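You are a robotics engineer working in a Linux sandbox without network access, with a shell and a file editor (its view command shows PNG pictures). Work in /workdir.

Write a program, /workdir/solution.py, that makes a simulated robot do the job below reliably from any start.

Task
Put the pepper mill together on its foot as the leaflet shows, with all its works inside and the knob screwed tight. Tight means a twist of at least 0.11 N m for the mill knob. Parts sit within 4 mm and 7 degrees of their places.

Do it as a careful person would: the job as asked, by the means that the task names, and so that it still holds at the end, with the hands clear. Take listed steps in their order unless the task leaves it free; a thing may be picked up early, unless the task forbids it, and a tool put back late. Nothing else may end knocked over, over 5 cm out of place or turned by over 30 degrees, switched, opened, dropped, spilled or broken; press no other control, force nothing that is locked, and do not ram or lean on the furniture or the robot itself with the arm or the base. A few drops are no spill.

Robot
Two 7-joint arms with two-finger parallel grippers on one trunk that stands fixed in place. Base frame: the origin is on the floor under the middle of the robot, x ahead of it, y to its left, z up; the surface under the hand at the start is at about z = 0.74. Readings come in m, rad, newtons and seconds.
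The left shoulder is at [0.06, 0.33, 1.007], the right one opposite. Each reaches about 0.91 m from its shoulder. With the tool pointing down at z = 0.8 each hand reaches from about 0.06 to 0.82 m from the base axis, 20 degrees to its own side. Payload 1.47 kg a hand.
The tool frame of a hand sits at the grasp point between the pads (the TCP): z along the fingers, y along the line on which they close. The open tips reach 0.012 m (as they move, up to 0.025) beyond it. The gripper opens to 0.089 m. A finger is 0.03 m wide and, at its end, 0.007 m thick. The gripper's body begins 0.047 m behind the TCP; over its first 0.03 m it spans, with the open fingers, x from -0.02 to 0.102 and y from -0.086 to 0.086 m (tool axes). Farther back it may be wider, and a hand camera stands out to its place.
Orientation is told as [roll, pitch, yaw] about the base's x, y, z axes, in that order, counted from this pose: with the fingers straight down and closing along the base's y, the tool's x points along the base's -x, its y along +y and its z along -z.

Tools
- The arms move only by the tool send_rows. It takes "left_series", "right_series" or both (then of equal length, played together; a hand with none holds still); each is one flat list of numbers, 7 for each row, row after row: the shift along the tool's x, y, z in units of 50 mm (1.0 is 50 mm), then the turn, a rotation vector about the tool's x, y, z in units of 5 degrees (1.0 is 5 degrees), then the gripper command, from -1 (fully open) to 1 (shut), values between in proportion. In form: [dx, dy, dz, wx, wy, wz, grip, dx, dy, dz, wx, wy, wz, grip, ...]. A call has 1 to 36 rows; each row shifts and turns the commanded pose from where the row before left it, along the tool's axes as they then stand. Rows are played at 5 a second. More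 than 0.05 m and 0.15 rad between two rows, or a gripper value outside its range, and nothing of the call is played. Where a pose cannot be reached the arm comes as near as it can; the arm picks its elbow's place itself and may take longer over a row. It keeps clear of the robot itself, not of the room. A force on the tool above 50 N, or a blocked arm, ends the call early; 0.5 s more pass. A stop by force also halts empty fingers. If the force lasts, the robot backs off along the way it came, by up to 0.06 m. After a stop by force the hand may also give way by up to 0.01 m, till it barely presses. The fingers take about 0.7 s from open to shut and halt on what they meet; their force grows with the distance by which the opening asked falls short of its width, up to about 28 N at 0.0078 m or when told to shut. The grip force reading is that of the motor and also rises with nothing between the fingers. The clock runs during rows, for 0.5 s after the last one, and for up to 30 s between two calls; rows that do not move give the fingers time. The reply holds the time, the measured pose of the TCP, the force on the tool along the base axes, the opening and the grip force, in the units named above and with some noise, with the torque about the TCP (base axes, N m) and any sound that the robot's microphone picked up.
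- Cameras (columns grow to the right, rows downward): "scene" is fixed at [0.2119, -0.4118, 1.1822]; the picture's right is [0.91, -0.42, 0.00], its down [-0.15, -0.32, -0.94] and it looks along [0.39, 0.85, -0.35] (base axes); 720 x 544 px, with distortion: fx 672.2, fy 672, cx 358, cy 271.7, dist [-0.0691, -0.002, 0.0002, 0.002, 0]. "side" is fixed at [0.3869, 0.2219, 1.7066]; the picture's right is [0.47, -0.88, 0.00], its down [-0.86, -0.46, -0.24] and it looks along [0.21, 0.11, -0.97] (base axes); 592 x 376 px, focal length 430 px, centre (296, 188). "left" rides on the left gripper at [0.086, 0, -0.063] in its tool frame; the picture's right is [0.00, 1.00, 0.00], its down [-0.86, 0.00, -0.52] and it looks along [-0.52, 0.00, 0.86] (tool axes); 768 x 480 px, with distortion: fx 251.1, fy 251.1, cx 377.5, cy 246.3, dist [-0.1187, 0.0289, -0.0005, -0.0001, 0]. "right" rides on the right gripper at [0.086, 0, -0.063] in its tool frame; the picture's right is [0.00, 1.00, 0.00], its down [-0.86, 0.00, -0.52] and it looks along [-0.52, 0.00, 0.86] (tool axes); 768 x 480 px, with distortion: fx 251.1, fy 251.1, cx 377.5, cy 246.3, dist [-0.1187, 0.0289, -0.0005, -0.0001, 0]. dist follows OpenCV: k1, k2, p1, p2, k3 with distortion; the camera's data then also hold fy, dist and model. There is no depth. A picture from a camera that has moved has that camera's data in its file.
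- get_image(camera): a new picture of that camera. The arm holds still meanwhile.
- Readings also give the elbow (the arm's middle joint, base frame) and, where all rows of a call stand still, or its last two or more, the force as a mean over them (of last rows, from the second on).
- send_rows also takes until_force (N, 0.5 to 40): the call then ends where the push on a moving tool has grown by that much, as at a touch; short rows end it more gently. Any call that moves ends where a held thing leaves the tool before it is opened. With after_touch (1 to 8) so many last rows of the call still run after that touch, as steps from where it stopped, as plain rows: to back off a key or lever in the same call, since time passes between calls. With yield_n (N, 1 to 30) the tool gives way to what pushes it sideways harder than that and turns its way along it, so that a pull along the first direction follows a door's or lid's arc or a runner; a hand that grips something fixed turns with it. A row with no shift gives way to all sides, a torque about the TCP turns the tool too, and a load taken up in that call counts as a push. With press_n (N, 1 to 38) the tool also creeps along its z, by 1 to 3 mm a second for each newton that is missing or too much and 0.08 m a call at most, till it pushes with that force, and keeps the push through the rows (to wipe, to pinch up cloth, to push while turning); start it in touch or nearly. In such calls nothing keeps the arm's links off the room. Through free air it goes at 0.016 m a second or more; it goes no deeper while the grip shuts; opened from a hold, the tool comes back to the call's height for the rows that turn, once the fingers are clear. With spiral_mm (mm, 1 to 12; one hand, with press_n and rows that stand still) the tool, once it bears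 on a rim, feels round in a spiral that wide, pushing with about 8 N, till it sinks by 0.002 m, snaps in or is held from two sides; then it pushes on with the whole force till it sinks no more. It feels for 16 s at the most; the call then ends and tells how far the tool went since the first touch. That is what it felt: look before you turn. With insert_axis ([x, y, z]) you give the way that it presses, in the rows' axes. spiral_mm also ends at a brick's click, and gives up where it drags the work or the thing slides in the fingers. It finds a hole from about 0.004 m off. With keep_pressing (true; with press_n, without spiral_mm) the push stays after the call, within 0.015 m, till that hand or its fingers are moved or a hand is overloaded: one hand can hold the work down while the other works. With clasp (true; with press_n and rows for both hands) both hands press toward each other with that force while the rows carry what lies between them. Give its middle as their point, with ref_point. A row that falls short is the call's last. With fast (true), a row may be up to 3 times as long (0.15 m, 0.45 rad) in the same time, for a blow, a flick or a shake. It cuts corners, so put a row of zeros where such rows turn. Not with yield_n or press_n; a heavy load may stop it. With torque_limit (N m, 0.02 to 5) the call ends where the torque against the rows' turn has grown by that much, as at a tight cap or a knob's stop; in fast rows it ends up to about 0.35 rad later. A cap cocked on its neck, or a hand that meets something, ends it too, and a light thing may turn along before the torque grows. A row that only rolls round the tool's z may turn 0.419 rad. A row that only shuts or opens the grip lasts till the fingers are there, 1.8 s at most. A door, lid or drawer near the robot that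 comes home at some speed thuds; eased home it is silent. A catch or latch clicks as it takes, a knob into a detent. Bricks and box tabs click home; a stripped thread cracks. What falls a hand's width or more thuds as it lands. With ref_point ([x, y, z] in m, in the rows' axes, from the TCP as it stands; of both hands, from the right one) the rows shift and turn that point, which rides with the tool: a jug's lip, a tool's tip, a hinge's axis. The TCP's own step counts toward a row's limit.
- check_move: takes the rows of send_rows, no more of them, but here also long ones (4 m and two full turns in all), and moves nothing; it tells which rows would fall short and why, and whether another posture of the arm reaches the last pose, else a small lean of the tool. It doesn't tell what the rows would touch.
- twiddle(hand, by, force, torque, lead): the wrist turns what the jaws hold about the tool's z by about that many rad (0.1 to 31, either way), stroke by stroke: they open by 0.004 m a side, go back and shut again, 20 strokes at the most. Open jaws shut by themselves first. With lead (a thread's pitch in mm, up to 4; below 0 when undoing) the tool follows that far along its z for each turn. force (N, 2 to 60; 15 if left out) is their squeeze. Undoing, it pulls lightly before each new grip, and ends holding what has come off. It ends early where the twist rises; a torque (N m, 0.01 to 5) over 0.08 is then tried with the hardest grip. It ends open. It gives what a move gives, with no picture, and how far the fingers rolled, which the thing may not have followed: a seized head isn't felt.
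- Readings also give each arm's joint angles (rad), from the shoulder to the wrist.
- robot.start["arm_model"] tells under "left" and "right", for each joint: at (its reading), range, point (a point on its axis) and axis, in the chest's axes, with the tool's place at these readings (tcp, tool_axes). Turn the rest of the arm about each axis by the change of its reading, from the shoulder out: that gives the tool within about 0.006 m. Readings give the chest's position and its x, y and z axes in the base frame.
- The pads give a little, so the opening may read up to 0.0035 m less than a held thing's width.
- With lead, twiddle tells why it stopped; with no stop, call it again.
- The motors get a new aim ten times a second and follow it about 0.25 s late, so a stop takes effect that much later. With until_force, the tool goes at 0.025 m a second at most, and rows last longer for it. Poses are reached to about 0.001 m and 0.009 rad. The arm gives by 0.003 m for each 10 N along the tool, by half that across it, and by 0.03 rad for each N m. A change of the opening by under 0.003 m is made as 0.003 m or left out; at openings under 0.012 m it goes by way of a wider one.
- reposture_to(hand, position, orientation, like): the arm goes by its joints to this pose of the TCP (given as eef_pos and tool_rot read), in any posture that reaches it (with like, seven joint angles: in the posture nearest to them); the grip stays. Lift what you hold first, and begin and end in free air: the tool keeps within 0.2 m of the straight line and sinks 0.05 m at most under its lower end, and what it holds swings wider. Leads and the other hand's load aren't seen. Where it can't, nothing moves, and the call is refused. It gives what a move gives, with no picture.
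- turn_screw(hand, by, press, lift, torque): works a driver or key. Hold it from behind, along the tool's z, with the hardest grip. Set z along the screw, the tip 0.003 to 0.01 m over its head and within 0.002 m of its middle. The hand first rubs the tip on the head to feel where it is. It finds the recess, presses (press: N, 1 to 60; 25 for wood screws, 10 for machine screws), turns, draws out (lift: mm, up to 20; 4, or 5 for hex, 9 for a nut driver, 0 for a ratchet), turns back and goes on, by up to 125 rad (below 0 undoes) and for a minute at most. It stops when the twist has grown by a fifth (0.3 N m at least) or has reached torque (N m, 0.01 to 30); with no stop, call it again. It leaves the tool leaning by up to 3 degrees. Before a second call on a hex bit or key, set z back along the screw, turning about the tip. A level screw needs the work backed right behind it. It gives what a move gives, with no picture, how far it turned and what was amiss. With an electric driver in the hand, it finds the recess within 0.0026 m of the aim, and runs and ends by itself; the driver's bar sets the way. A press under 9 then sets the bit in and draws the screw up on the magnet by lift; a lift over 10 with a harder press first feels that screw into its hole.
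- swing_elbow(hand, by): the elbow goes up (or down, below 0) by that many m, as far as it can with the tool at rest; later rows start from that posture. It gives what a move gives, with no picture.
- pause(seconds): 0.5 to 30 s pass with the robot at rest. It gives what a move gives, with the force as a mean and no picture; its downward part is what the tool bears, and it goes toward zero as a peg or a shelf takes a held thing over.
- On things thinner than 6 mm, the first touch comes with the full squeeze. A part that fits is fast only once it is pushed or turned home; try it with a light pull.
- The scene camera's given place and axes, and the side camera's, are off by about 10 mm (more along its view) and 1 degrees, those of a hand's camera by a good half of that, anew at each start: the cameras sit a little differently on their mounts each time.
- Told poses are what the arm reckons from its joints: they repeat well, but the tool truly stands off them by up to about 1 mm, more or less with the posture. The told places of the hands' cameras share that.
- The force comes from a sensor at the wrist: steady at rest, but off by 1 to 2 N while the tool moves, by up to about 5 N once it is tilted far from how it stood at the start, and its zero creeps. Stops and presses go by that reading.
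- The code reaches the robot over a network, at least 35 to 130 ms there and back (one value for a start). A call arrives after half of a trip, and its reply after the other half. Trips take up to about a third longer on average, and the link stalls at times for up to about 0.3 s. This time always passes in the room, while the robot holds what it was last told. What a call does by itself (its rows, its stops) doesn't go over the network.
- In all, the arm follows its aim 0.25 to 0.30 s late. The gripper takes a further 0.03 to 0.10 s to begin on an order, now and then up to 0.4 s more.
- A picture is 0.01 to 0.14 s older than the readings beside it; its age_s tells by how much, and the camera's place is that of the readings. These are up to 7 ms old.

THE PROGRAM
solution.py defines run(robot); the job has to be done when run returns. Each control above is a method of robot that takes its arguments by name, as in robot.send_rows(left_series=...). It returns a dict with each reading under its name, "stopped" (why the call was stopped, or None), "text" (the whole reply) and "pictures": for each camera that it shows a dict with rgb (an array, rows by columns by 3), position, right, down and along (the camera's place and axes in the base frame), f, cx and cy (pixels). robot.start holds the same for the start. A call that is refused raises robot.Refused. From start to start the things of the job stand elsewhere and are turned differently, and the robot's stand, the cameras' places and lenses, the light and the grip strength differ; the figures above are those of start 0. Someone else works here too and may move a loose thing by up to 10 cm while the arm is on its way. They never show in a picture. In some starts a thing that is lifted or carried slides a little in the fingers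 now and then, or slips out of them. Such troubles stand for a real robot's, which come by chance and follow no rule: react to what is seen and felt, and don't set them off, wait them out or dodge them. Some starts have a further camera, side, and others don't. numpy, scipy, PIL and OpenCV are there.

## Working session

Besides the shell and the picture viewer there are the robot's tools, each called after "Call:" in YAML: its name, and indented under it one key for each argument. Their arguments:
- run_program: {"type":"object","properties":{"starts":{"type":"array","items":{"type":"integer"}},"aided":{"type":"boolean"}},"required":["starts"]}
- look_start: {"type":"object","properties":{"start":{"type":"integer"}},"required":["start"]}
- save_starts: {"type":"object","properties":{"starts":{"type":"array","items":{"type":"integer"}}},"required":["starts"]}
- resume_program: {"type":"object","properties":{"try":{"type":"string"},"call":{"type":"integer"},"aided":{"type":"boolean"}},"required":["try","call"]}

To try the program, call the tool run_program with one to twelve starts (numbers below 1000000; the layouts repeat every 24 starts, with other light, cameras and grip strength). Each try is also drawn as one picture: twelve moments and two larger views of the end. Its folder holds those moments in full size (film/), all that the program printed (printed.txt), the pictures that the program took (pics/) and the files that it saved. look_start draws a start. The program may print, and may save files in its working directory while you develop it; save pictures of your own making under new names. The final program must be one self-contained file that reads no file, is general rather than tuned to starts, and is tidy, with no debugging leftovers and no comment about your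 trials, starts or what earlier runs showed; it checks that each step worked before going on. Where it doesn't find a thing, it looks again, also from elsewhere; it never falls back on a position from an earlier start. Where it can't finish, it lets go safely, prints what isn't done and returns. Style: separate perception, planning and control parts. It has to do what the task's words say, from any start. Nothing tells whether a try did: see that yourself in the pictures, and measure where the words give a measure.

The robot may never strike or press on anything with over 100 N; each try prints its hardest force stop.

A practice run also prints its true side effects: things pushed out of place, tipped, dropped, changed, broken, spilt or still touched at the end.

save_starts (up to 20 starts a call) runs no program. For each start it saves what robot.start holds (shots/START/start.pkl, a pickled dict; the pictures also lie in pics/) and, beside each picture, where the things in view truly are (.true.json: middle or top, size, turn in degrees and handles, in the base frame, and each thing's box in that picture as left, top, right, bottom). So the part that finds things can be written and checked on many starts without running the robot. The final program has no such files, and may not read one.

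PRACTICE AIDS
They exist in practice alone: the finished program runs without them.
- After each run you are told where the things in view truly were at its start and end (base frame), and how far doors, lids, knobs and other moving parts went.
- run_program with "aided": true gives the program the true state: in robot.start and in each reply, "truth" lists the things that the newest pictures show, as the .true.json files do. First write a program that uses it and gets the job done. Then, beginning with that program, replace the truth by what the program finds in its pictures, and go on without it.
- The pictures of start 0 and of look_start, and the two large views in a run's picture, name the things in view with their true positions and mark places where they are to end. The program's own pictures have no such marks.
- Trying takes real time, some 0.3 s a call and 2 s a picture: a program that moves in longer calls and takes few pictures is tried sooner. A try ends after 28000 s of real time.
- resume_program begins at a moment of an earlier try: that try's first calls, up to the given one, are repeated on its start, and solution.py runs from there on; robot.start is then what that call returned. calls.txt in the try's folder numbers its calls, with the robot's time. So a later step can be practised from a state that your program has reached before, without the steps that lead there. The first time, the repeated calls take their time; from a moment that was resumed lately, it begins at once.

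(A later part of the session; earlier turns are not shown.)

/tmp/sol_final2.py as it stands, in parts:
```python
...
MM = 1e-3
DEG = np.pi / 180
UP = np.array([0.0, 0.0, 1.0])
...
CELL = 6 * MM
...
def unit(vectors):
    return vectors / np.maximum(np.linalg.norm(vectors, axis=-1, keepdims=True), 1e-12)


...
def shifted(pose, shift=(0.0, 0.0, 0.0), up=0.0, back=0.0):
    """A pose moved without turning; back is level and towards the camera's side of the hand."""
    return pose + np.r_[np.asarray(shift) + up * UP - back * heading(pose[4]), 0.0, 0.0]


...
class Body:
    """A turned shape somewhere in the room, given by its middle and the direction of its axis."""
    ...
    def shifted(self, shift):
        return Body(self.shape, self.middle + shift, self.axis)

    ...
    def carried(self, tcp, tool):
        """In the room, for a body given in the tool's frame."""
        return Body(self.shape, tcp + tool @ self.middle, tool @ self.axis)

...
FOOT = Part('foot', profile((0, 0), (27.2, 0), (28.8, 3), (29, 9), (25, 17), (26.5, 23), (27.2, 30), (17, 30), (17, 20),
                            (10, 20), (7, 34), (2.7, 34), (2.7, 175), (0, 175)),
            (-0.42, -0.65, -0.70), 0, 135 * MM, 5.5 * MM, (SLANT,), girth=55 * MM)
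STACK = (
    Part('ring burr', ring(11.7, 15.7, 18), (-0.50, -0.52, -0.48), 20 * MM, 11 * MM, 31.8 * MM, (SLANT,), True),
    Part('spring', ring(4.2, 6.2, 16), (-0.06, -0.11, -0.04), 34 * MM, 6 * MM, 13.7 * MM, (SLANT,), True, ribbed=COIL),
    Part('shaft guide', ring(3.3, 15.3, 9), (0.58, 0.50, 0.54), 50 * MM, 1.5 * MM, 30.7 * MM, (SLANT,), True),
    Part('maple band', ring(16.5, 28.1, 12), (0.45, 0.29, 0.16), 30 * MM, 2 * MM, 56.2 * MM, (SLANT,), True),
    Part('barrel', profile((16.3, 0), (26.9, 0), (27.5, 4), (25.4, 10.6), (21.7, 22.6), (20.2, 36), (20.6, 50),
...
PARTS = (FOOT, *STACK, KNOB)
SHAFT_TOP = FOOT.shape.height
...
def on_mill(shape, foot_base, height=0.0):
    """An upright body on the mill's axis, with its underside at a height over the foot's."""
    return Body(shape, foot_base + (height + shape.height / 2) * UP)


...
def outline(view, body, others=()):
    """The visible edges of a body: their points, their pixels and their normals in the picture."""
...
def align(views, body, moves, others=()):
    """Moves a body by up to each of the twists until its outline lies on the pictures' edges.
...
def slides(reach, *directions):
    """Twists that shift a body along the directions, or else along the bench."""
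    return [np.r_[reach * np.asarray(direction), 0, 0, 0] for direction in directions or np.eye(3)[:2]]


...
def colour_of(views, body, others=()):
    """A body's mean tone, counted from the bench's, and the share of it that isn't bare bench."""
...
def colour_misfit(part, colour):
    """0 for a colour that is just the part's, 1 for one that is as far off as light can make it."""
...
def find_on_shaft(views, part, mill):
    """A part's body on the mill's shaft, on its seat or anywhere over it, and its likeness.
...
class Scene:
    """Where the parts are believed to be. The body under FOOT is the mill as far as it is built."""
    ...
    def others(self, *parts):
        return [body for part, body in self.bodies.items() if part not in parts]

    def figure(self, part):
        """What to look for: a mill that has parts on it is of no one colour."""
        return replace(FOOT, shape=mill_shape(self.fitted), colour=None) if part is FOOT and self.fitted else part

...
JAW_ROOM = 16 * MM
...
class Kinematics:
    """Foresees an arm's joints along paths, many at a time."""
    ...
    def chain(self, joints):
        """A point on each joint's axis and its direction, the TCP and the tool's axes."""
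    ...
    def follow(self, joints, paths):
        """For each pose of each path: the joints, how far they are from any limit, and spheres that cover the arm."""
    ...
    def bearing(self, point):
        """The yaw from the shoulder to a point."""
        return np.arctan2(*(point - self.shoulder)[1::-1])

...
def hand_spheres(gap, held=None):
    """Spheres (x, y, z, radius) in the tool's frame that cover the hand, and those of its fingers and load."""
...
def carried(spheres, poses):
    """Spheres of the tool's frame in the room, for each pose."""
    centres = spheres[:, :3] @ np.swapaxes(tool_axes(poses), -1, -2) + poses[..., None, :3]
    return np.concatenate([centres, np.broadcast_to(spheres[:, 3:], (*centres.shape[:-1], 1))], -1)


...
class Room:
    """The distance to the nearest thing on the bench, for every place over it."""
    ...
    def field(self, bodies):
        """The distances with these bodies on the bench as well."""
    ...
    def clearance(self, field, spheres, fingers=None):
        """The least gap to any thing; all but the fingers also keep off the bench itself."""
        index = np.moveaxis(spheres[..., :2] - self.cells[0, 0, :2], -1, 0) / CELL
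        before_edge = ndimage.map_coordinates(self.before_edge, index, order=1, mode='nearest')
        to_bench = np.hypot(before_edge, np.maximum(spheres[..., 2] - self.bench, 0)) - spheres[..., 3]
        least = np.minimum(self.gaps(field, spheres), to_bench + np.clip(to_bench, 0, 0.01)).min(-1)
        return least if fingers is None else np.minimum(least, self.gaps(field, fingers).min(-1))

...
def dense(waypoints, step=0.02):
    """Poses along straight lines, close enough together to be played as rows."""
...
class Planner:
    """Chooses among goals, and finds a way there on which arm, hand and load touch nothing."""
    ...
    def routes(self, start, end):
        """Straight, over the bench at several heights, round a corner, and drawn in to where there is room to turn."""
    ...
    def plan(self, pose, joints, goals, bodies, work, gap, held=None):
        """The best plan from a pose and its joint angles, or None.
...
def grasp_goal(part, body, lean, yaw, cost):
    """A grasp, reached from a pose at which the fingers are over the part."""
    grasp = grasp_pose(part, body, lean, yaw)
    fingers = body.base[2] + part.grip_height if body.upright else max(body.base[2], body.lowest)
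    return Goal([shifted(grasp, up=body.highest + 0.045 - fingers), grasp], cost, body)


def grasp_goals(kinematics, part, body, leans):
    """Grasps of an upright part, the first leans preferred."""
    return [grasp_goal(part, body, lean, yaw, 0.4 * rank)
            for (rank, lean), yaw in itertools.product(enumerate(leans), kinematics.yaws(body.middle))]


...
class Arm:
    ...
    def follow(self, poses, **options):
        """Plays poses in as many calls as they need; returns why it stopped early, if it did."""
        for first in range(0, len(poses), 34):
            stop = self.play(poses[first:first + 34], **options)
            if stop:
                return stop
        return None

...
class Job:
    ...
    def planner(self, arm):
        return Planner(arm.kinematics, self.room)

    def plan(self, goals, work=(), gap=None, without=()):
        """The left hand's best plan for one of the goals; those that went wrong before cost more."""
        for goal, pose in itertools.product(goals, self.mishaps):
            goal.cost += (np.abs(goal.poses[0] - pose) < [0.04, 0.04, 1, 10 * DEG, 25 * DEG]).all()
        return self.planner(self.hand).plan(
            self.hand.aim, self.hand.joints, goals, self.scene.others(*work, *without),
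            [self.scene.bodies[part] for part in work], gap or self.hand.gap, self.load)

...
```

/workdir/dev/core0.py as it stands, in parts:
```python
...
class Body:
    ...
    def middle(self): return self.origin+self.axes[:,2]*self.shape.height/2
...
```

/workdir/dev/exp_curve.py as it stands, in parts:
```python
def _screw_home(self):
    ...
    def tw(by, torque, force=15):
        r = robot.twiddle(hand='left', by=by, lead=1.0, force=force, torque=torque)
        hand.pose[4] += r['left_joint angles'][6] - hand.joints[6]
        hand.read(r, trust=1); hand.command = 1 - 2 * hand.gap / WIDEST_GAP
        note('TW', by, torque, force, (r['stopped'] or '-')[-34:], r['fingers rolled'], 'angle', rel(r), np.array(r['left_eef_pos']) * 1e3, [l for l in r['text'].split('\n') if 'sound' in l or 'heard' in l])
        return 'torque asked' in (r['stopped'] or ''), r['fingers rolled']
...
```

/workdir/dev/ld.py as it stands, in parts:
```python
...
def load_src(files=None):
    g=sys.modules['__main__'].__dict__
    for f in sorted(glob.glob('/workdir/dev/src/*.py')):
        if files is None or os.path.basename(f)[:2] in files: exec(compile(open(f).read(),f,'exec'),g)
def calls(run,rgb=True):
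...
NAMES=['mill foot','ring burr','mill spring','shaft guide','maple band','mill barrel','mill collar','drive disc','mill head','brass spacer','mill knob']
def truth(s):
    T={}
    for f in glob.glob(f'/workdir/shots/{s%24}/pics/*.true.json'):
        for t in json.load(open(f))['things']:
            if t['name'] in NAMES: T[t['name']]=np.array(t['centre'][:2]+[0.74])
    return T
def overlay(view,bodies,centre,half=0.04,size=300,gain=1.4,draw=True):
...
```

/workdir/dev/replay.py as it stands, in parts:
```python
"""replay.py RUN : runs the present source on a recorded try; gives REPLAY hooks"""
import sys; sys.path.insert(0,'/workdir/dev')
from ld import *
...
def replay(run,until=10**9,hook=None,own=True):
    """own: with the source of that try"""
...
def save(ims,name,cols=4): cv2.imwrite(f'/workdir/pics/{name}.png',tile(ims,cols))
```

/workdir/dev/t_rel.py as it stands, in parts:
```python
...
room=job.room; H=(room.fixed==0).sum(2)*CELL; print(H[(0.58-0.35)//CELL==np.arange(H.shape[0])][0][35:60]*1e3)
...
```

```bash
cd /workdir; cat dev/src/10_perception.py
```

```text
# ======================================================================================
# Perception
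# ======================================================================================

LEAST_LIKENESS, FAIR_LIKENESS, CLEAR_LIKENESS = 0.2, 0.3, 0.45


def sample(image, pixels):
    """An image's values at (column, row) places; zero outside of it."""
    flat = np.reshape(pixels, (-1, 2)).astype(np.float32)
    grid = np.vstack([flat, np.zeros((1024 - len(flat) % 1024, 2), np.float32)]).reshape(-1, 1024, 2)
    values = cv2.remap(image, grid, None, cv2.INTER_LINEAR).reshape(-1, *image.shape[2:])
    return values[:len(flat)].reshape(np.shape(pixels)[:-1] + image.shape[2:])


def chroma(tones):
    """Logarithmic colours without their brightness."""
    return tones - tones.mean(-1, keepdims=True)


class Setting:
    """What all pictures share: how the camera truly sits on its mount, and the bench's height and tint."""

    def __init__(self):
        self.mount, self.bench, self.tint, self.known = np.zeros(6), 0.74, None, False


class View:
    """A picture from the hand's camera, with the place of the hand that took it."""

    def __init__(self, picture, setting, tcp, tool, gap):
        self.rgb, self.setting, self.tcp, self.tool, self.gap = picture['rgb'], setting, tcp, tool, gap
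        self.told_eye = np.array(picture['position'], float)
        self.told_axes = Rotation.from_matrix(np.array([picture[k] for k in ('right', 'down', 'along')]).T).as_matrix()
        self.lens = np.array([[picture['f'], 0, picture['cx']],
                              [0, picture.get('fy', picture['f']), picture['cy']], [0, 0, 1]])
        self.distortion = np.array(picture.get('dist', np.zeros(5)), float)
        self.remount(setting.mount)

    def remount(self, mount):
        self.eye = self.told_eye + self.told_axes @ mount[:3]
        self.axes = self.told_axes @ turn(mount[3:])
        self.__dict__.pop('clear', None)

    def project(self, points):
        local = (points - self.eye) @ self.axes
        x, y = np.moveaxis(local[..., :2] / np.maximum(local[..., 2:], 1e-6), -1, 0)
        k1, k2, p1, p2, k3 = self.distortion
        square = np.minimum(x * x + y * y, 4.0)
        gain = 1 + square * (k1 + square * (k2 + square * k3))
        bent = np.stack([x * gain + 2 * p1 * x * y + p2 * (square + 2 * x * x),
                         y * gain + 2 * p2 * x * y + p1 * (square + 2 * y * y)], -1)
        return np.clip(bent * self.lens.diagonal()[:2] + self.lens[:2, 2], -9999, 9999)

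    @cached_property
    def clear(self):
        """1 where the picture shows the room, 0 on its rim and where the hand is in the way."""
        mask = np.zeros(self.rgb.shape[:2], np.float32)
        mask[4:-4, 4:-4] = 1
        inner, tip = self.gap / 2, fingertip(self.gap)
        boxes = [((-0.015, 0.015), (inner, inner + 0.008), (-0.05, tip)),
                 ((-0.015, 0.015), (inner, inner + 0.016), (-0.05, tip - 0.01)),
                 ((-0.018, 0.018), (inner, inner + 0.044), (-0.07, tip - 0.04)),
                 ((-0.024, 0.024), (0, 0.06), (-0.07, -0.045))]
        for box, side in itertools.product(boxes, (-1, 1)):
            corners = np.array(list(itertools.product(*box))) * [1, side, 1] @ self.tool.T + self.tcp
            cv2.fillConvexPoly(mask, cv2.convexHull(self.project(corners).round().astype(np.int32)), 0)
        return cv2.erode(mask, np.ones((7, 7)))

    def disregard(self, body):
        """Counts the part of the picture that a body covers as not showing the room."""
        pixels = self.project(body.shape.surface[0] @ body.axes.T + body.base)
        cv2.fillConvexPoly(self.clear, cv2.convexHull(pixels.round().astype(np.int32)), 0)

    def shows(self, points, others=()):
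        """Which points are in the picture, hidden neither by the hand nor by the other bodies."""
        seen = sample(self.clear, self.project(points)) > 0.5
        for other in others:
            seen[seen] = ~other.hides(points[seen], self.eye)
        return seen

    @cached_property
    def tone(self):
        return np.log(cv2.GaussianBlur(self.rgb.astype(np.float32), (0, 0), 0.7) + 12)

    @cached_property
    def gradients(self):
        across, down = (cv2.Sobel(self.tone, cv2.CV_32F, *order, scale=1 / 8) for order in ((1, 0), (0, 1)))
        return np.dstack([(across * across).mean(2), (across * down).mean(2), (down * down).mean(2)])

    @cached_property
    def bare(self):
        """1 where the picture shows bare bench: its tint, and no edge."""
        tinted = np.linalg.norm(chroma(cv2.GaussianBlur(self.tone, (0, 0), 0.8)) - self.setting.tint, axis=2) < 0.035
        smooth = cv2.GaussianBlur(self.gradients[..., 0] + self.gradients[..., 2], (0, 0), 0.8) < 0.04 ** 2
        return (tinted & smooth).astype(np.float32)

    @cached_property
    def bench_tone(self):
        bare = self.tone[::4, ::4][self.bare[::4, ::4] > 0]
        return self.setting.tint + np.median(bare if len(bare) else self.tone)

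    def edge(self, pixels, normals):
        """Strength of the edges at pixels, as far as they run across the given normals."""
        xx, xy, yy = np.moveaxis(sample(self.gradients, pixels), -1, 0)
        x, y = np.moveaxis(normals, -1, 0)
        return np.sqrt(np.maximum((x * x - y * y) * (xx - yy) + 4 * x * y * xy, 0))


def outline(view, body, others=()):
    """The visible edges of a body: their points, their pixels and their normals in the picture."""
    spacing = 2 * np.linalg.norm(body.middle - view.eye) / view.lens[0, 0]
    points, tangents = body.shape.contour((view.eye - body.base) @ body.axes, spacing)
    points, tangents = points @ body.axes.T + body.base, tangents @ body.axes.T
    seen = view.shows(points, (body, *others))
    points, tangents = points[seen], tangents[seen]
    pixels = view.project(points)
    return points, pixels, unit((view.project(points + 1e-4 * tangents) - pixels)[:, ::-1] * [1, -1])


def pixel_shifts(view, body, points, moves):
    """How far each of a body's points goes in the picture with each of the moves."""
    flow = moves[:, None, :3] + np.cross(moves[:, None, 3:], points - body.middle)
    return (view.project(points + 0.01 * flow) - view.project(points)) / 0.01


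def nearest_edges(view, pixels, normals, width):
    """The distance along each normal to the picture's edge, and how distinct that edge is."""
    steps = np.arange(-3, 3.01, 0.25)
    strength = view.edge(pixels[:, None] + normals[:, None] * steps[:, None], normals[:, None])
    strength = ndimage.gaussian_filter1d(strength, 1.2, axis=1, mode='nearest')
    inner = strength[:, 1:-1]
    peak = (inner > strength[:, :-2]) & (inner >= strength[:, 2:])
    best, rows = (inner * peak * np.exp(-0.5 * (steps[1:-1] / width) ** 2)).argmax(1), np.arange(len(pixels))
    low, top, high = (strength[rows, best + k] for k in range(3))
    vertex = np.clip((low - high) / np.minimum(2 * (low - 2 * top + high), -1e-9), -0.5, 0.5)
    return steps[best + 1] + 0.25 * vertex, peak[rows, best] * top ** 2 / (top ** 2 + 0.025 ** 2)


def align(views, body, moves, others=()):
    """Moves a body by up to each of the twists until its outline lies on the pictures' edges.

    Returns the body and the share of its outline that the pictures bear out.
    """
    moves = np.array(moves, float)
    traces = [(view, *outline(view, body, others)) for view in views]
    traces = [(view, pixels, normals, pixel_shifts(view, body, points, moves))
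              for view, points, pixels, normals in traces if len(points) >= 12]
    if not traces:
        return body, 0.0
    travel = np.max([np.linalg.norm(shifts, axis=2).mean(1) for *_, shifts in traces], 0)
    travel *= min(1, (3000 / np.prod(2 * travel + 2)) ** (1 / len(moves)))
    grid = np.array(list(itertools.product(*[np.linspace(-1, 1, 2 * int(count) + 3) for count in travel])))
    score = np.zeros(len(grid))
    for view, pixels, normals, shifts in traces:
        some = np.linspace(0, len(pixels) - 1, min(len(pixels), 150)).astype(int)
        strength = view.edge(pixels[some] + np.tensordot(grid, shifts[:, some], 1), normals[some])
        score += (strength / (strength + 0.05)).sum(1)
    total = grid[np.argmax(score)]
    body = body.moved(total @ moves)
    for width in (1.5, 1.0, 0.8):
        terms = []
        for view, *_ in traces:
            points, pixels, normals = outline(view, body, others)
            terms.append(np.vstack([*nearest_edges(view, pixels, normals, width),
                                    (pixel_shifts(view, body, points, moves) * normals).sum(2)]))
        terms, step = np.hstack(terms), np.zeros(len(moves))
        gaps, weights, slopes = terms[0], terms[1], terms[2:]
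        for _ in range(4):
            trust = weights * np.exp(-0.5 * ((gaps - step @ slopes) / width) ** 2)
            doubt = 1 + 0.3 * trust.sum() / len(traces)
            step = np.linalg.solve(slopes * trust @ slopes.T + doubt * np.eye(len(moves)),
                                   slopes * trust @ gaps - doubt * total)
        total, body = total + step, body.moved(step @ moves)
    return body, float(trust.sum() / max(len(trust), 12))


def slides(reach, *directions):
    """Twists that shift a body along the directions, or else along the bench."""
    return [np.r_[reach * np.asarray(direction), 0, 0, 0] for direction in directions or np.eye(3)[:2]]


def swings(angle, *axes):
    """Twists that turn a body about the axes."""
    return [np.r_[0, 0, 0, angle * axis] for axis in axes]


def skin(view, body, others=()):
    """The pixels of the body's visible surface, and how much of the picture each stands for."""
    points, normals = body.shape.surface
    points = points @ body.axes.T + body.base
    facing = (normals @ body.axes.T * unit(view.eye - points)).sum(1)
    seen = facing > 0.1
    seen[seen] = view.shows(points[seen], (body, *others))
    return view.project(points[seen]), facing[seen]


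def colour_of(views, body, others=()):
    """A body's mean tone, counted from the bench's, and the share of it that isn't bare bench."""
    total, weight = np.zeros(4), 1e-9
    for view in views:
        pixels, weights = skin(view, body, others)
        total += weights @ np.c_[sample(view.tone, pixels) - view.bench_tone, 1 - sample(view.bare, pixels)]
        weight += weights.sum()
    return total[:3] / weight, total[3] / weight


def bench_grid(cell):
    """The middles of level cells over all of the bench that the arms reach."""
    x, y = np.meshgrid(*(np.arange(low, high, cell) for low, high in BENCH_SPAN), indexing='ij')
    return np.stack([x, y, 0 * x], -1)


def bench_tint(views):
    """The usual chroma of what lies under the camera."""
    points = bench_grid(0.01).reshape(-1, 3) + views[0].setting.bench * UP
    below = [points[np.linalg.norm(points - view.eye, axis=1) < 0.4] for view in views]
    tones = [sample(view.tone, view.project(near[view.shows(near)])) for view, near in zip(views, below)]
    return np.median(chroma(np.vstack(tones)), 0)


def heaps(views):
    """Where something stands on the bench: the middle and radius of each round patch that no view shows bare."""
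    cell = 1.5 * MM
    points = bench_grid(cell) + (views[0].setting.bench + 5 * MM) * UP
    seen, bare = np.zeros((2, *points.shape[:2]))
    for view in views:
        pixels = view.project(points)
        clear = sample(view.clear, pixels) * (np.linalg.norm(points - view.eye, axis=2) < 0.5)
        seen, bare = seen + clear, bare + clear * sample(view.bare, pixels)
    empty = bare > np.maximum(0.25 * seen, 0.5)
    labels, _ = ndimage.label(empty)
    empty &= np.bincount(labels.ravel())[labels] * cell ** 2 > 0.04 ** 2
    depth = ndimage.gaussian_filter(ndimage.distance_transform_edt(~empty) * cell, 1)
    peaks = (depth == ndimage.maximum_filter(depth, 13)) & (depth > 3 * MM) & (depth < 0.04) & (seen > 0.5)
    found = []
    for point, radius in sorted(zip(points[peaks], depth[peaks]), key=lambda heap: -heap[1]):
        if all(np.linalg.norm(point - other) > other_radius for other, other_radius in found):
            found.append((point, radius))
    return found


def colour_misfit(part, colour):
    """0 for a colour that is just the part's, 1 for one that is as far off as light can make it."""
    if part.colour is None:
        return 0.0
    offset = colour - part.colour
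    spread = 0.05 + 0.15 * np.linalg.norm(chroma(np.array(part.colour)))
    return (offset.mean() / 0.45) ** 2 + (np.linalg.norm(chroma(offset)) / spread) ** 2


def judged(views, part, body, moves, others=()):
    """A body aligned with the pictures, and how much it then looks like the part, at best 1."""
    body, support = align(views, body, moves, others)
    colour, filled = colour_of(views, body, others)
    return body, support * filled - 0.2 * colour_misfit(part, colour)


def standing(shape, point, bench):
    return Body(shape, point).resting(bench)


def nearest_views(views, point):
    """The few views that show a point from nearest by."""
    showing = [view for view in views if view.shows(point[None])[0] and np.linalg.norm(view.eye - point) < 0.5]
    return sorted(showing, key=lambda view: np.linalg.norm(view.eye - point))[:4]


def find_standing(views, parts, places):
    """For each part that stands on one of the heaps: its body and its likeness. No two get the same heap."""
    likeness, bodies = np.zeros((len(places), len(parts))), {}
    for row, (point, radius) in enumerate(places):
        near = nearest_views(views, point)
        for column, part in enumerate(parts):
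            body = standing(part.shape, point, views[0].setting.bench)
            sized = abs(radius - part.shape.radius - 1.5 * MM) < 4.5 * MM
            if near and sized and colour_misfit(part, colour_of(near, body)[0]) < 3:
                bodies[row, column], likeness[row, column] = judged(
                    near, part, body, slides(3 * MM + part.shape.height / 12))
    pairs = zip(*linear_sum_assignment(np.maximum(likeness, 0), maximize=True))
    return {parts[column]: (bodies[row, column], likeness[row, column])
            for row, column in pairs if likeness[row, column] > LEAST_LIKENESS}


def find_lie(views, part, point, reach, others):
    """The body near a point, standing or fallen in any way, that explains most edges, and how well it is borne out."""
    shape, bench = part.ribbed or part.shape, views[0].setting.bench

    def fitted(axis):
        body = Body(shape, point, axis)
        return align(views, body.shifted(point - body.bulk).resting(bench), slides(reach), others)

    def evidence(pair):
        """A slight tilt needs something to lean on, so it has to show more clearly."""
        body, support = pair
        doubt = FAIR_LIKENESS + 0.04 * (0.01 < np.sin(body.tilt) < np.sin(42 * DEG))
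        return (support - doubt) * sum(len(outline(view, body, others)[0]) for view in views)

    ends = (UP,) if part.reversible else (UP, -UP)
    found = [align(views, fitted(axis)[0], slides(1.5 * MM, *np.eye(3)), others) for axis in ends]
    for tilt, count in ((30, 1), (60, 2), (90, 4), (120, 2), (150, 1)):
        if part.reversible and tilt > 90:
            break
        ways = heading(np.linspace(0, 2 * np.pi, 4 * count + 6, endpoint=False))
        rough = map(fitted, np.sin(tilt * DEG) * ways + np.cos(tilt * DEG) * UP)
        for body, support in sorted(rough, key=evidence)[-count:]:
            for angle in (14 * DEG, 6 * DEG):
                body, support = align(views, body, slides(1.5 * MM) + swings(angle, *body.axes.T[:2]), others)
                body = body.resting(bench)
            if body.lying:
                found.append((body, support))
    body, support = max(found, key=evidence)
    return Body(part.shape, body.middle, body.axis), support


def find_fallen(views, part, places, others):
    """A part's body and its likeness, however it lies, on each free heap that has its size and colour."""
    found, sizes = [], (part.shape.radius, part.shape.height / 2)
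    for point, radius in places:
        near, body = nearest_views(views, point), standing(part.shape, point, views[0].setting.bench)
        sized = 0.5 * min(sizes) < radius < max(sizes) + 8 * MM
        free = not any(map(body.overlaps, others))
        if near and sized and free and colour_misfit(part, colour_of(near, body, others)[0]) < 4:
            body, _ = find_lie(near, part, point, 3 * MM + 0.2 * max(sizes), others)
            found.append(judged(near, part, body, slides(MM), others))
    return found


def find_on_shaft(views, part, mill):
    """A part's body on the mill's shaft, on its seat or anywhere over it, and its likeness.

    Its colour counts for little there, because it mirrors the parts next to it.
    """
    found = []
    for height in np.arange(part.seat, min(part.seat + 0.032, SHAFT_TOP + 2 * MM), 3 * MM):
        body, support = align(views, on_mill(part.shape, mill.base, height), slides(1.5 * MM, *np.eye(3)), [mill])
        found.append((body, support - 0.15 - 0.02 * colour_misfit(part, colour_of(views, body, [mill])[0])))
    return max(found, key=lambda pair: pair[1])


def calibrate(views, setting):
    """Finds the bench's tint and height and the camera's true mount from the parts in several views."""
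    setting.tint = bench_tint(views)
    parts = [part for part in PARTS if part not in (FOOT, KNOB)]
    seen = [(view, part, body) for view in views
            for part, (body, _) in find_standing([view], parts, heaps([view])).items()]
    parts = [part for part in parts if sum(part is other for _, other, _ in seen) >= 2]
    seen = [(view, parts.index(part), body.middle) for view, part, body in seen if part in parts]
    if len(seen) < 12:
        return
    places = [np.median([middle[:2] for _, other, middle in seen if other == index], 0) for index in range(len(parts))]
    sightings = [(view, index, view.project(middle)) for view, index, middle in seen]
    guess, bench = np.r_[setting.mount, setting.bench, np.ravel(places)], setting.bench

    def middle_of(index, values):
        return np.r_[values[7 + 2 * index:9 + 2 * index], values[6] + parts[index].shape.height / 2]

    def errors(values):
        for view in views:
            view.remount(values[:6])
        misses = [view.project(middle_of(index, values)) - pixel for view, index, pixel in sightings]
        return np.r_[np.ravel(misses), (values[6] - bench) / 0.003, values[:6] / 0.05]

    guess = least_squares(errors, guess, loss='cauchy', f_scale=3.0, x_scale=MM).x
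    for scale in (0.8, 0.4):
        guess = least_squares(errors, guess, loss='cauchy', f_scale=scale, x_scale=MM).x
        miss = np.median(np.abs(errors(guess)))
        setting.mount, setting.bench, sightings = guess[:6], guess[6], []
        for view, (index, part) in itertools.product(views, enumerate(parts)):
            body = Body(part.shape, middle_of(index, guess))
            if nearest_views([view], body.middle):
                body, likeness = judged([view], part, body, slides(2 * MM))
                if likeness > 0.4:
                    sightings.append((view, index, view.project(body.middle)))
    setting.known = miss < 0.6


def open_bench(view):
    """1 where a picture shows a wide stretch of bare bench."""
    lit = np.abs(view.tone.mean(2) - view.bench_tone.mean()) < 0.6
    labels, _ = ndimage.label(ndimage.binary_opening((view.bare * view.clear > 0) & lit, iterations=2))
    wide = (labels > 0) & (np.bincount(labels.ravel())[labels] > 3000)
    return ndimage.binary_dilation(wide, iterations=2).astype(np.float32)


def bench_relief(views, bodies):
    """Which cells are bench, and how high things other than the given bodies may stand on each.

    A place over the bench is free if some picture shows the bench behind it.
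    """
    points = bench_grid(CELL) + (views[0].setting.bench + CELL / 2) * UP
    levels = np.arange(0, 0.33, CELL)
    free = np.zeros((len(levels), *points.shape[:2]), bool)
    for view in views:
        wide = open_bench(view)
        for layer, level in zip(free, levels):
            layer |= sample(wide, view.project(points + level * UP)) > 0.5
    heights = np.cumprod(~free, 0).sum(0) * CELL
    labels, _ = ndimage.label(free[0])
    cells = np.argwhere(labels == np.argmax(np.bincount(labels[labels > 0])))
    top = cv2.fillConvexPoly(np.zeros(heights.shape, np.uint8), cv2.convexHull(cells[:, ::-1].astype(np.int32)), 1) > 0
    front_edge = np.median(points[top.argmax(0), 0, 0][top.any(0)])
    heights[points[..., 0] < front_edge + 0.025] = 0
    for body in bodies:
        heights[np.linalg.norm((points - body.middle)[..., :2], axis=2) < body.spread + 14 * MM] = 0
    return top, ndimage.grey_opening(heights, 2)
```

```bash
cd /workdir; cat > /tmp/a.py <<'P'
import sys; sys.path.insert(0,'/workdir/dev')
from replay import *
J,V,rb=replay('041_start125',until=55)
v=V[55]; mill=J.scene.bodies[FOOT]; part=STACK[0]
for height in np.arange(part.seat, min(part.seat + 0.032, SHAFT_TOP + 2 * MM), 3 * MM):
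    body, support = align([v], on_mill(part.shape, mill.base, height), slides(1.5 * MM, *np.eye(3)), [mill])
    print(round(height*1e3), (body.base-mill.base)*1e3, round(support,2), len(outline(v,body,[mill])[0]), colour_misfit(part, colour_of([v], body, [mill])[0]), colour_of([v], body, [mill]))
b,l=find_on_shaft([v],part,mill)
c=mill.base+0.04*UP
save([overlay(v,[],c,0.05,450),overlay(v,[b],c,0.05,450),overlay(v,[on_mill(part.shape,mill.base,part.seat)],c,0.05,450)],'a125',3)
K=J.hand.kinematics
for i in (56,57,58,63):
    q=np.array(rb.C[i][2]['left_joint angles']); p,d,t,ax=K.chain(q[None]); print(i,np.linalg.norm(p[0,5]-K.shoulder),np.linalg.norm(p[0,6]-K.shoulder),np.linalg.norm(t[0]-0.247*ax[0,:,2]-K.shoulder), q)
print(K.points-K.shoulder, K.tcp-K.shoulder, K.directions)
P
python3 /tmp/a.py
```

```text
Setback: the ring burr is not on its seat.
replay: End('end')
20 [ 0.04 -0.07 20.24] 0.54 130 3.9714068326265966 (array([-0.54, -0.68, -0.66]), np.float64(0.9999999999809789))
23 [ 0.26 -0.17 21.32] 0.49 134 3.9338745824079044 (array([-0.6 , -0.73, -0.72]), np.float64(0.9999999999827739))
26 [ 0.23 -0.12 25.07] 0.22 140 2.2742552116699724 (array([-0.47, -0.59, -0.56]), np.float64(0.9627293531496036))
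29 [ 0.42 -0.44 26.6 ] 0.16 142 1.9531801911644933 (array([-0.47, -0.58, -0.55]), np.float64(0.9529587002242288))
32 [ 0.47 -0.47 30.16] 0.24 178 0.6577267881383329 (array([-0.4 , -0.47, -0.43]), np.float64(0.919091679783717))
35 [-0.49  0.11 36.78] 0.22 178 0.2003557222291649 (array([-0.47, -0.51, -0.48]), np.float64(0.6656715175226193))
38 [ 0.09 -0.24 37.26] 0.23 178 0.22161771471331915 (array([-0.47, -0.51, -0.49]), np.float64(0.6506379830831819))
41 [-0.34 -0.33 41.51] 0.22 182 0.3826441991716951 (array([-0.52, -0.55, -0.55]), np.float64(0.4833516167950813))
44 [ 0.15 -0.34 42.43] 0.2 182 0.4020602852592637 (array([-0.52, -0.55, -0.54]), np.float64(0.4530934828097898))
47 [ 0.49 -0.11 44.48] 0.09 182 0.42194184668235857 (array([-0.5 , -0.53, -0.53]), np.float64(0.43349546736877154))
50 [-0.02 -0.02 52.6 ] 0.54 182 1.1239838723737168 (array([-0.53, -0.57, -0.59]), np.float64(0.7009440009516775))
56 0.6209703030534524 0.6202394846928748 0.6769876987028839 [ 0.13  0.95  0.26  0.99 -0.35  1.88 -0.2 ]
57 0.648648334769656 0.6244492578740636 0.6952217641000638 [ 0.24  1.09  0.2   0.35 -0.39  2.34 -0.35]
58 0.648815200977483 0.6239227415572287 0.6950376677365425 [ 0.24  1.06  0.2   0.39 -0.38  2.33 -0.34]
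63 0.6488149083734285 0.6209336006770361 0.6937480455506034 [ 0.29  1.03 -0.07  0.39 -0.19  2.34 -0.41]
[[ 0.    0.    0.  ]
 [ 0.    0.    0.  ]
 [-0.09 -0.07  0.27]
 [-0.05 -0.05  0.29]
 [ 0.25  0.12  0.33]
 [ 0.25  0.12  0.33]
 [ 0.32  0.16  0.23]] [0.32 0.16 0.08] [[ 0.    0.   -1.  ]
 [-0.6   0.8   0.  ]
 [ 0.32  0.24 -0.91]
 [-0.49  0.87  0.06]
 [-0.87 -0.49  0.1 ]
 [-0.49  0.87  0.  ]
 [-0.   -0.    1.  ]]
```

View /workdir/pics/a125.png

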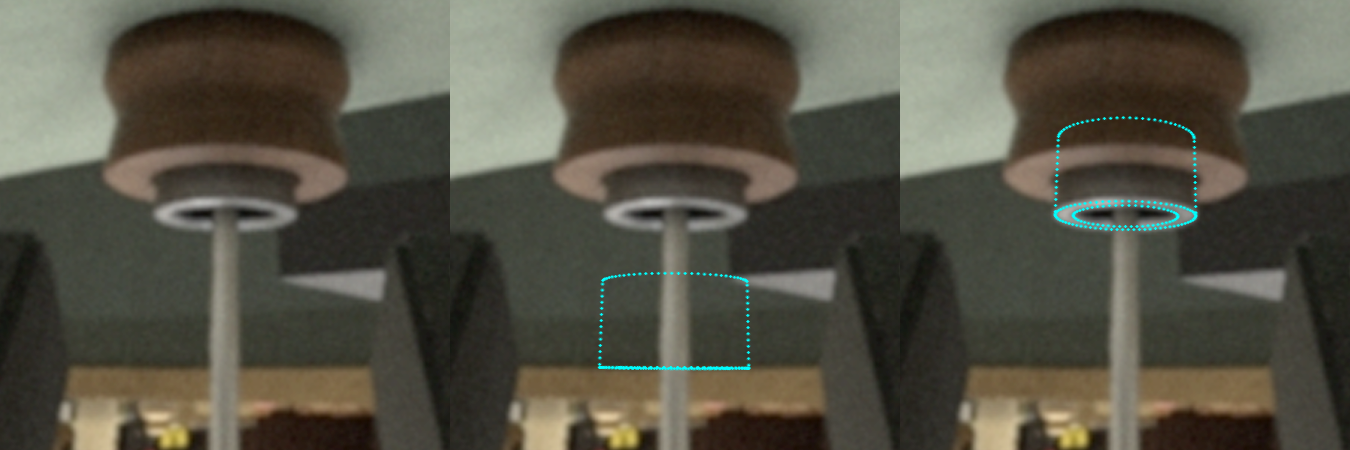

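```bash
cd /workdir; cat > /tmp/b.py <<'P'
import sys; sys.path.insert(0,'/workdir/dev')
from ld import *
load_src()
np.set_printoptions(precision=3)
st=pickle.load(open('runs/041_start125/calls.pkl','rb'))[2]
K=Kinematics(st,'left')
for q4 in (0.3,0.4,0.47,0.55,0.65,0.75,0.85,1.0):
    q=K.rest.copy(); q[3]=q4; p,d,t,ax=K.chain(q[None]); print(q4,np.linalg.norm(p[0,5]-K.shoulder).round(4),end='; ')
z=ax[0,:,2]; w=t[0]-p[0,5]; print('\nalong',w@z,'across',np.linalg.norm(np.cross(w,z)),K.limits.T)
for run in sorted(glob.glob('runs/0[1-4]*/calls.pkl')):
    try: C=calls(run.split('/')[1],False)
    except Exception as e: continue
    last={}
    for i,(n,kw,r) in enumerate(C):
        if isinstance(r,dict) and r.get('truth'):
            for t in r['truth']:
                c=np.array(t['centre'])
                if t['name'] in NAMES:
                    if t['name'] in last and 'tcp' in dir():
                        o,near=last[t['name']]
                        if 0.015<np.hypot(*(c-o)[:2]) and abs(c[2]-o[2])<0.002 and not near and not shut: print(run.split('/')[1],i,t['name'],o[:2],c[:2],'d %.3f'%np.hypot(*(c-o)[:2]),'L %.3f R %.3f'%(np.hypot(c[0]-.06,c[1]-.33),np.hypot(c[0]-.06,c[1]+.33)))
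                    last[t['name']]=(c,False)
        if isinstance(r,dict) and 'left_eef_pos' in r:
            tcp=np.array(r['left_eef_pos']); shut=r['left_gripper_force']>8
            if shut:
                for k,(o,_) in last.items():
                    if np.hypot(*(o-tcp)[:2])<0.04: last[k]=(o,True)
L=[]
for s in range(24):
    for k,c in truth(s).items(): L.append((np.hypot(c[0]-.06,c[1]-.33),np.hypot(c[0]-.06,c[1]+.33),s,k,c[:2]))
for l in sorted(L,key=lambda l:-l[0])[:16]: print('%.3f %.3f'%l[:2],*l[2:])
print(len(L))
P
python3 /tmp/b.py; cat runs/031_start209/printed.txt; grep TROUBLE runs/040_start209/out.txt; grep -l "not where it was" runs/0[2-4]*/printed.txt | wc -l; ls -d runs/0[2-4]* | wc -l
```

```text
0.3 0.648; 0.4 0.6488; 0.47 0.6484; 0.55 0.647; 0.65 0.6438; 0.75 0.639; 0.85 0.6326; 1.0 0.62; 
along 0.2467791784205649 across 0.07606219842994222 [[-3.054 -2.025 -3.054 -0.052 -3.054 -1.658 -3.054]
 [ 3.054  2.059  3.054  3.159  3.054  3.107  3.054]]
020_start100 59 mill spring [0.737 0.138] [0.736 0.195] d 0.057 L 0.689 R 0.856
020_start101 100 maple band [0.703 0.526] [0.729 0.512] d 0.030 L 0.693 R 1.075
020_start101 101 maple band [0.729 0.512] [0.748 0.503] d 0.021 L 0.709 R 1.080
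020_start103 152 mill collar [0.721 0.285] [0.713 0.385] d 0.100 L 0.655 R 0.968
021_start105 154 mill collar [0.75  0.357] [0.761 0.416] d 0.060 L 0.706 R 1.024
022_start109 87 mill head [0.596 0.47 ] [0.545 0.443] d 0.058 L 0.498 R 0.913
028_start4 151 mill collar [0.627 0.225] [0.691 0.271] d 0.079 L 0.634 R 0.871
028_start6 206 mill barrel [0.534 0.096] [0.564 0.021] d 0.081 L 0.591 R 0.614
040_start123 36 ring burr [0.761 0.402] [0.806 0.484] d 0.094 L 0.762 R 1.104
040_start125 203 mill head [0.569 0.507] [0.632 0.554] d 0.079 L 0.614 R 1.053
040_start208 106 maple band [0.577 0.262] [0.623 0.232] d 0.055 L 0.571 R 0.795
041_start209 177 drive disc [0.81  0.036] [ 0.858 -0.048] d 0.097 L 0.883 R 0.846
0.851 0.896 18 shaft guide [0.867 0.06 ]
0.825 0.816 13 brass spacer [ 0.811 -0.012]
0.823 0.859 9 brass spacer [0.832 0.046]
0.806 0.835 17 drive disc [0.81  0.036]
0.785 0.783 22 brass spacer [ 0.771 -0.002]
0.757 1.111 5 mill knob [0.797 0.501]
0.752 0.761 3 shaft guide [0.741 0.01 ]
0.744 0.722 12 shaft guide [ 0.714 -0.024]
0.739 0.793 22 mill spring [0.749 0.062]
0.737 0.771 10 mill knob [0.737 0.039]
0.729 1.125 23 mill head [0.753 0.556]
0.723 0.836 22 mill barrel [0.756 0.134]
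0.721 0.892 8 mill knob [0.771 0.208]
0.721 0.985 2 mill knob [0.781 0.341]
0.719 0.784 4 brass spacer [0.732 0.073]
0.717 0.938 21 mill knob [0.775 0.277]
264
Setback: the drive disc is not where it seemed to be.
Setback: the knob does not get tight.
Setback: the knob does not get tight.
15
85
```

```bash
cd /workdir; cat > /tmp/c.py <<'P'
import sys; sys.path.insert(0,'/workdir/dev')
from replay import *
J,V,rb=replay('041_start209',until=230)
pickle.dump((J.room.bench,J.room.top,J.room.heights,{p.name:(b.middle,b.axis) for p,b in J.scene.bodies.items()},[p.name for p in J.scene.fitted],J.helper.aim,J.helper.joints,J.hand.aim,J.hand.joints),open('/tmp/s209.pkl','wb'))
part=STACK[6]; body=J.scene.bodies[part]; h=J.helper
for lean in (0,20,38,-20,-40,-52,-60):
    pl=J.planner(h).plan(h.aim,h.joints,grasp_goals(h.kinematics,part,body,[lean*DEG]),J.scene.others(part),[body],part.grip_width+JAW_ROOM)
    print(lean,pl and (pl.cost,pl.goal.poses[1][3:]/DEG,len(pl.route)))
H=J.room.heights; im=cv2.applyColorMap((np.clip(H/0.33,0,1)*255).astype(np.uint8),cv2.COLORMAP_VIRIDIS); im[~J.room.top&(H==0)]=80
im=cv2.resize(im,None,fx=5,fy=5,interpolation=cv2.INTER_NEAREST)
for p,b in J.scene.bodies.items(): cv2.circle(im,(int((b.middle[1]+0.4)/CELL*5),int((b.middle[0]-0.35)/CELL*5)),int(b.spread/CELL*5),(255,255,255),1)
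cv2.imwrite('pics/h209.png',im[::-1,::-1])
P
python3 /tmp/c.py
```

```text
Setback: the drive disc is not where it was.
Setback: the hand cannot get at the drive disc.
Setback: the hand cannot get at the drive disc.
Setback: the hand cannot get at the drive disc.
replay: End('end')
0 None
20 None
38 None
-20 None
-40 None
-52 None
-60 None
```

View /workdir/pics/h209.png

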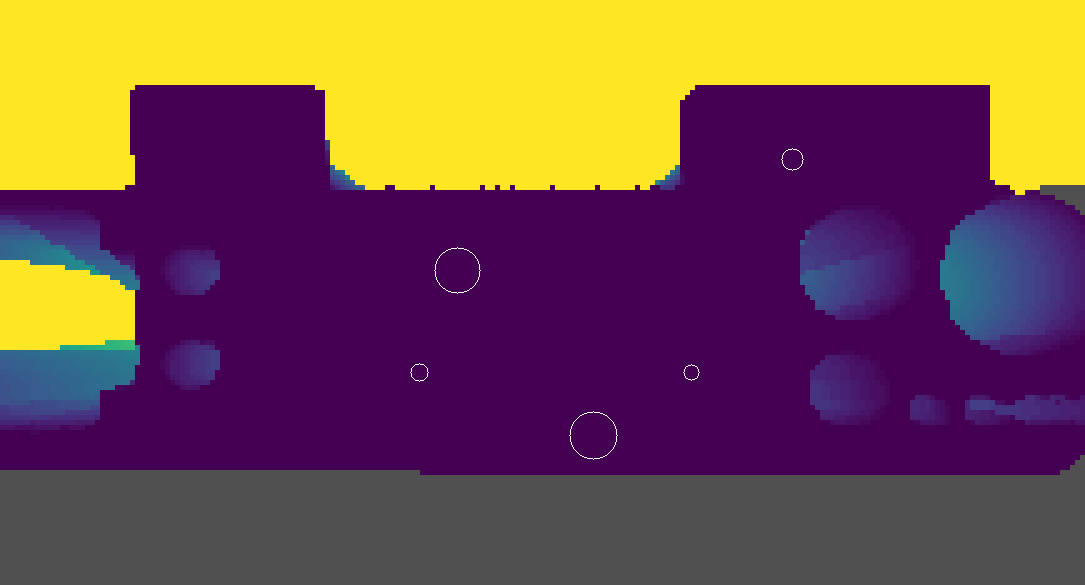

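View /workdir/runs/041_start209/film.png

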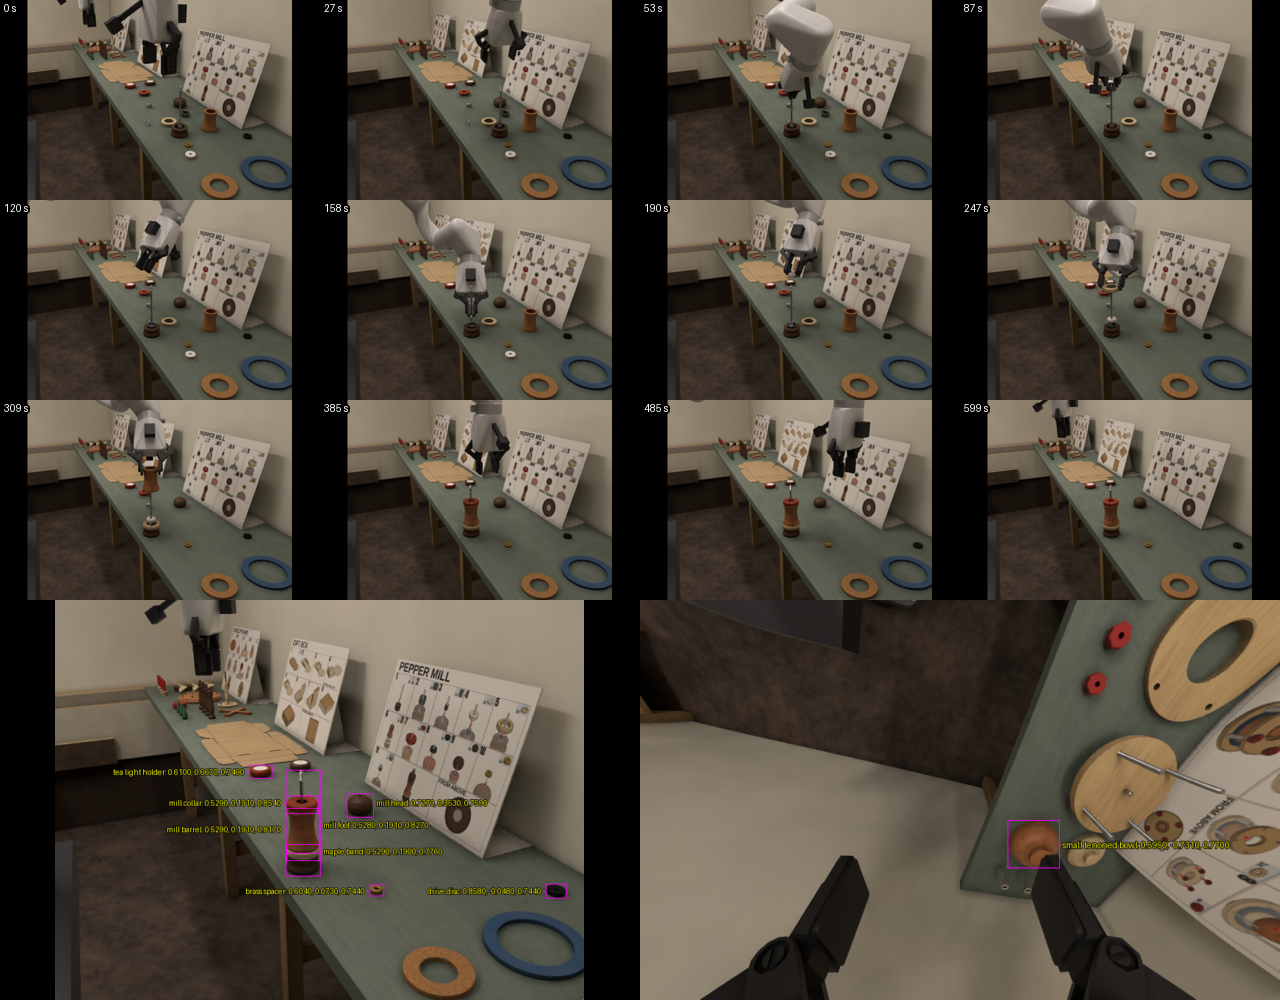

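```bash
cd /workdir; cat > /tmp/d.py <<'P'
import sys; sys.path.insert(0,'/workdir/dev')
from ld import *
load_src()
bench,top,H,B,F,ha,hj,la,lj=pickle.load(open('/tmp/s209.pkl','rb')); PD={p.name:p for p in PARTS}
st=pickle.load(open('runs/041_start209/calls.pkl','rb'))[2]
room=Room(bench,top,H); sc=Scene(); sc.fitted=[PD[k] for k in F]; sc.bodies={PD[k]:Body(sc.figure(PD[k]).shape,*b) for k,b in B.items()}
part=STACK[6]; K=Kinematics(st,'left'); P=Planner(K,room); print(la,lj,sc.bodies[part].middle)
d=unit((sc.bodies[part].middle-K.shoulder)*[1,1,0])
for back in (0,0.005,0.01,0.02,0.03,0.04):
  body=sc.bodies[part].shifted(-d*back); print('reach',np.hypot(*(body.middle-K.shoulder)[:2]).round(3),end=': ')
  for lean in (38,44,-40,-52,-60,-66):
    pl=P.plan(la,lj,grasp_goals(K,part,body,[lean*DEG]),sc.others(part),[body],part.grip_width+JAW_ROOM)
    print(lean,pl and (round(float(pl.cost),1),round(pl.goal.poses[1][4]/DEG)),end='; ')
  print()
body=sc.bodies[part]
for lean in (-52,-60):
  g=grasp_goal(part,body,lean*DEG,K.bearing(body.middle)-np.pi,0)
  hand,fingers=hand_spheres(part.grip_width+JAW_ROOM); field=room.field(sc.others(part))
  for r in P.routes(la,g.poses[0]):
    path=np.vstack([r,dense(g.poses)])[None]; tr,e,arm=K.follow(lj,path)
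    cl=room.clearance(field,np.concatenate([arm,carried(hand,path)],2),carried(fingers,path))
    print(lean,len(r),'ease',e.min().round(2),e.argmin(),'clear',(cl.min()*1e3).round(),cl.argmin(),tr[0,len(r)-1],tr[0,-1])
P
python3 /tmp/d.py
```

```text
[ 0.62  0.18  1.    0.26 -4.71] [-0.02  0.5   0.53  1.34 -0.47  1.5  -1.04] [ 0.86 -0.05  0.74]
reach 0.886: 38 None; 44 None; -40 None; -52 None; -60 None; -66 None; 
reach 0.881: 38 None; 44 None; -40 None; -52 None; -60 None; -66 None; 
reach 0.876: 38 None; 44 None; -40 None; -52 None; -60 None; -66 None; 
reach 0.866: 38 None; 44 None; -40 None; -52 None; -60 None; -66 None; 
reach 0.856: 38 None; 44 None; -40 (6.1, -220); -52 None; -60 None; -66 None; 
reach 0.846: 38 (4.3, -40); 44 None; -40 (3.9, -220); -52 None; -60 None; -66 None; 
-52 20 ease -0.17 23 clear -12.0 23 [ 0.4   1.38  0.09  0.7  -0.22  0.16  0.12] [ 0.42  1.62  0.1   0.4  -0.18  0.21  0.07]
-52 22 ease -0.17 25 clear -12.0 25 [ 0.4   1.38  0.09  0.7  -0.22  0.16  0.12] [ 0.42  1.62  0.1   0.4  -0.18  0.21  0.07]
-52 23 ease -0.19 26 clear -13.0 26 [ 0.39  1.38  0.11  0.69 -0.25  0.16  0.14] [ 0.41  1.62  0.12  0.4  -0.2   0.22  0.08]
-52 27 ease -0.24 30 clear -15.0 30 [ 0.37  1.39  0.15  0.69 -0.33  0.17  0.19] [ 0.4   1.63  0.16  0.39 -0.27  0.22  0.11]
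-52 34 ease -0.25 37 clear -16.0 37 [ 0.37  1.39  0.15  0.69 -0.34  0.17  0.19] [ 0.4   1.63  0.16  0.39 -0.28  0.22  0.11]
-52 42 ease -0.41 45 clear -20.0 45 [ 0.33  1.4   0.24  0.67 -0.52  0.19  0.28] [ 0.38  1.63  0.25  0.38 -0.42  0.23  0.16]
-60 20 ease -0.24 17 clear -10.0 23 [ 0.44  1.37 -0.    0.83 -0.02 -0.11  0.02] [ 0.44  1.59  0.    0.57 -0.02 -0.06  0.01]
-60 22 ease -0.24 18 clear -10.0 25 [ 0.44  1.37 -0.    0.83 -0.02 -0.11  0.02] [ 0.44  1.59  0.    0.57 -0.02 -0.06  0.01]
-60 23 ease -0.23 18 clear -12.0 26 [ 0.43  1.37 -0.    0.83 -0.07 -0.11  0.07] [ 0.43  1.59  0.01  0.57 -0.07 -0.06  0.06]
-60 29 ease -0.25 22 clear -18.0 32 [ 0.42  1.37 -0.    0.82 -0.2  -0.1   0.18] [ 0.42  1.59  0.02  0.56 -0.19 -0.06  0.15]
-60 35 ease -0.25 28 clear -20.0 38 [ 0.42  1.37 -0.    0.82 -0.23 -0.1   0.21] [ 0.41  1.6   0.03  0.55 -0.22 -0.06  0.18]
-60 43 ease -0.25 37 clear -31.0 46 [ 0.38  1.39  0.03  0.78 -0.53 -0.08  0.47] [ 0.37  1.62  0.1   0.5  -0.49 -0.02  0.37]
```

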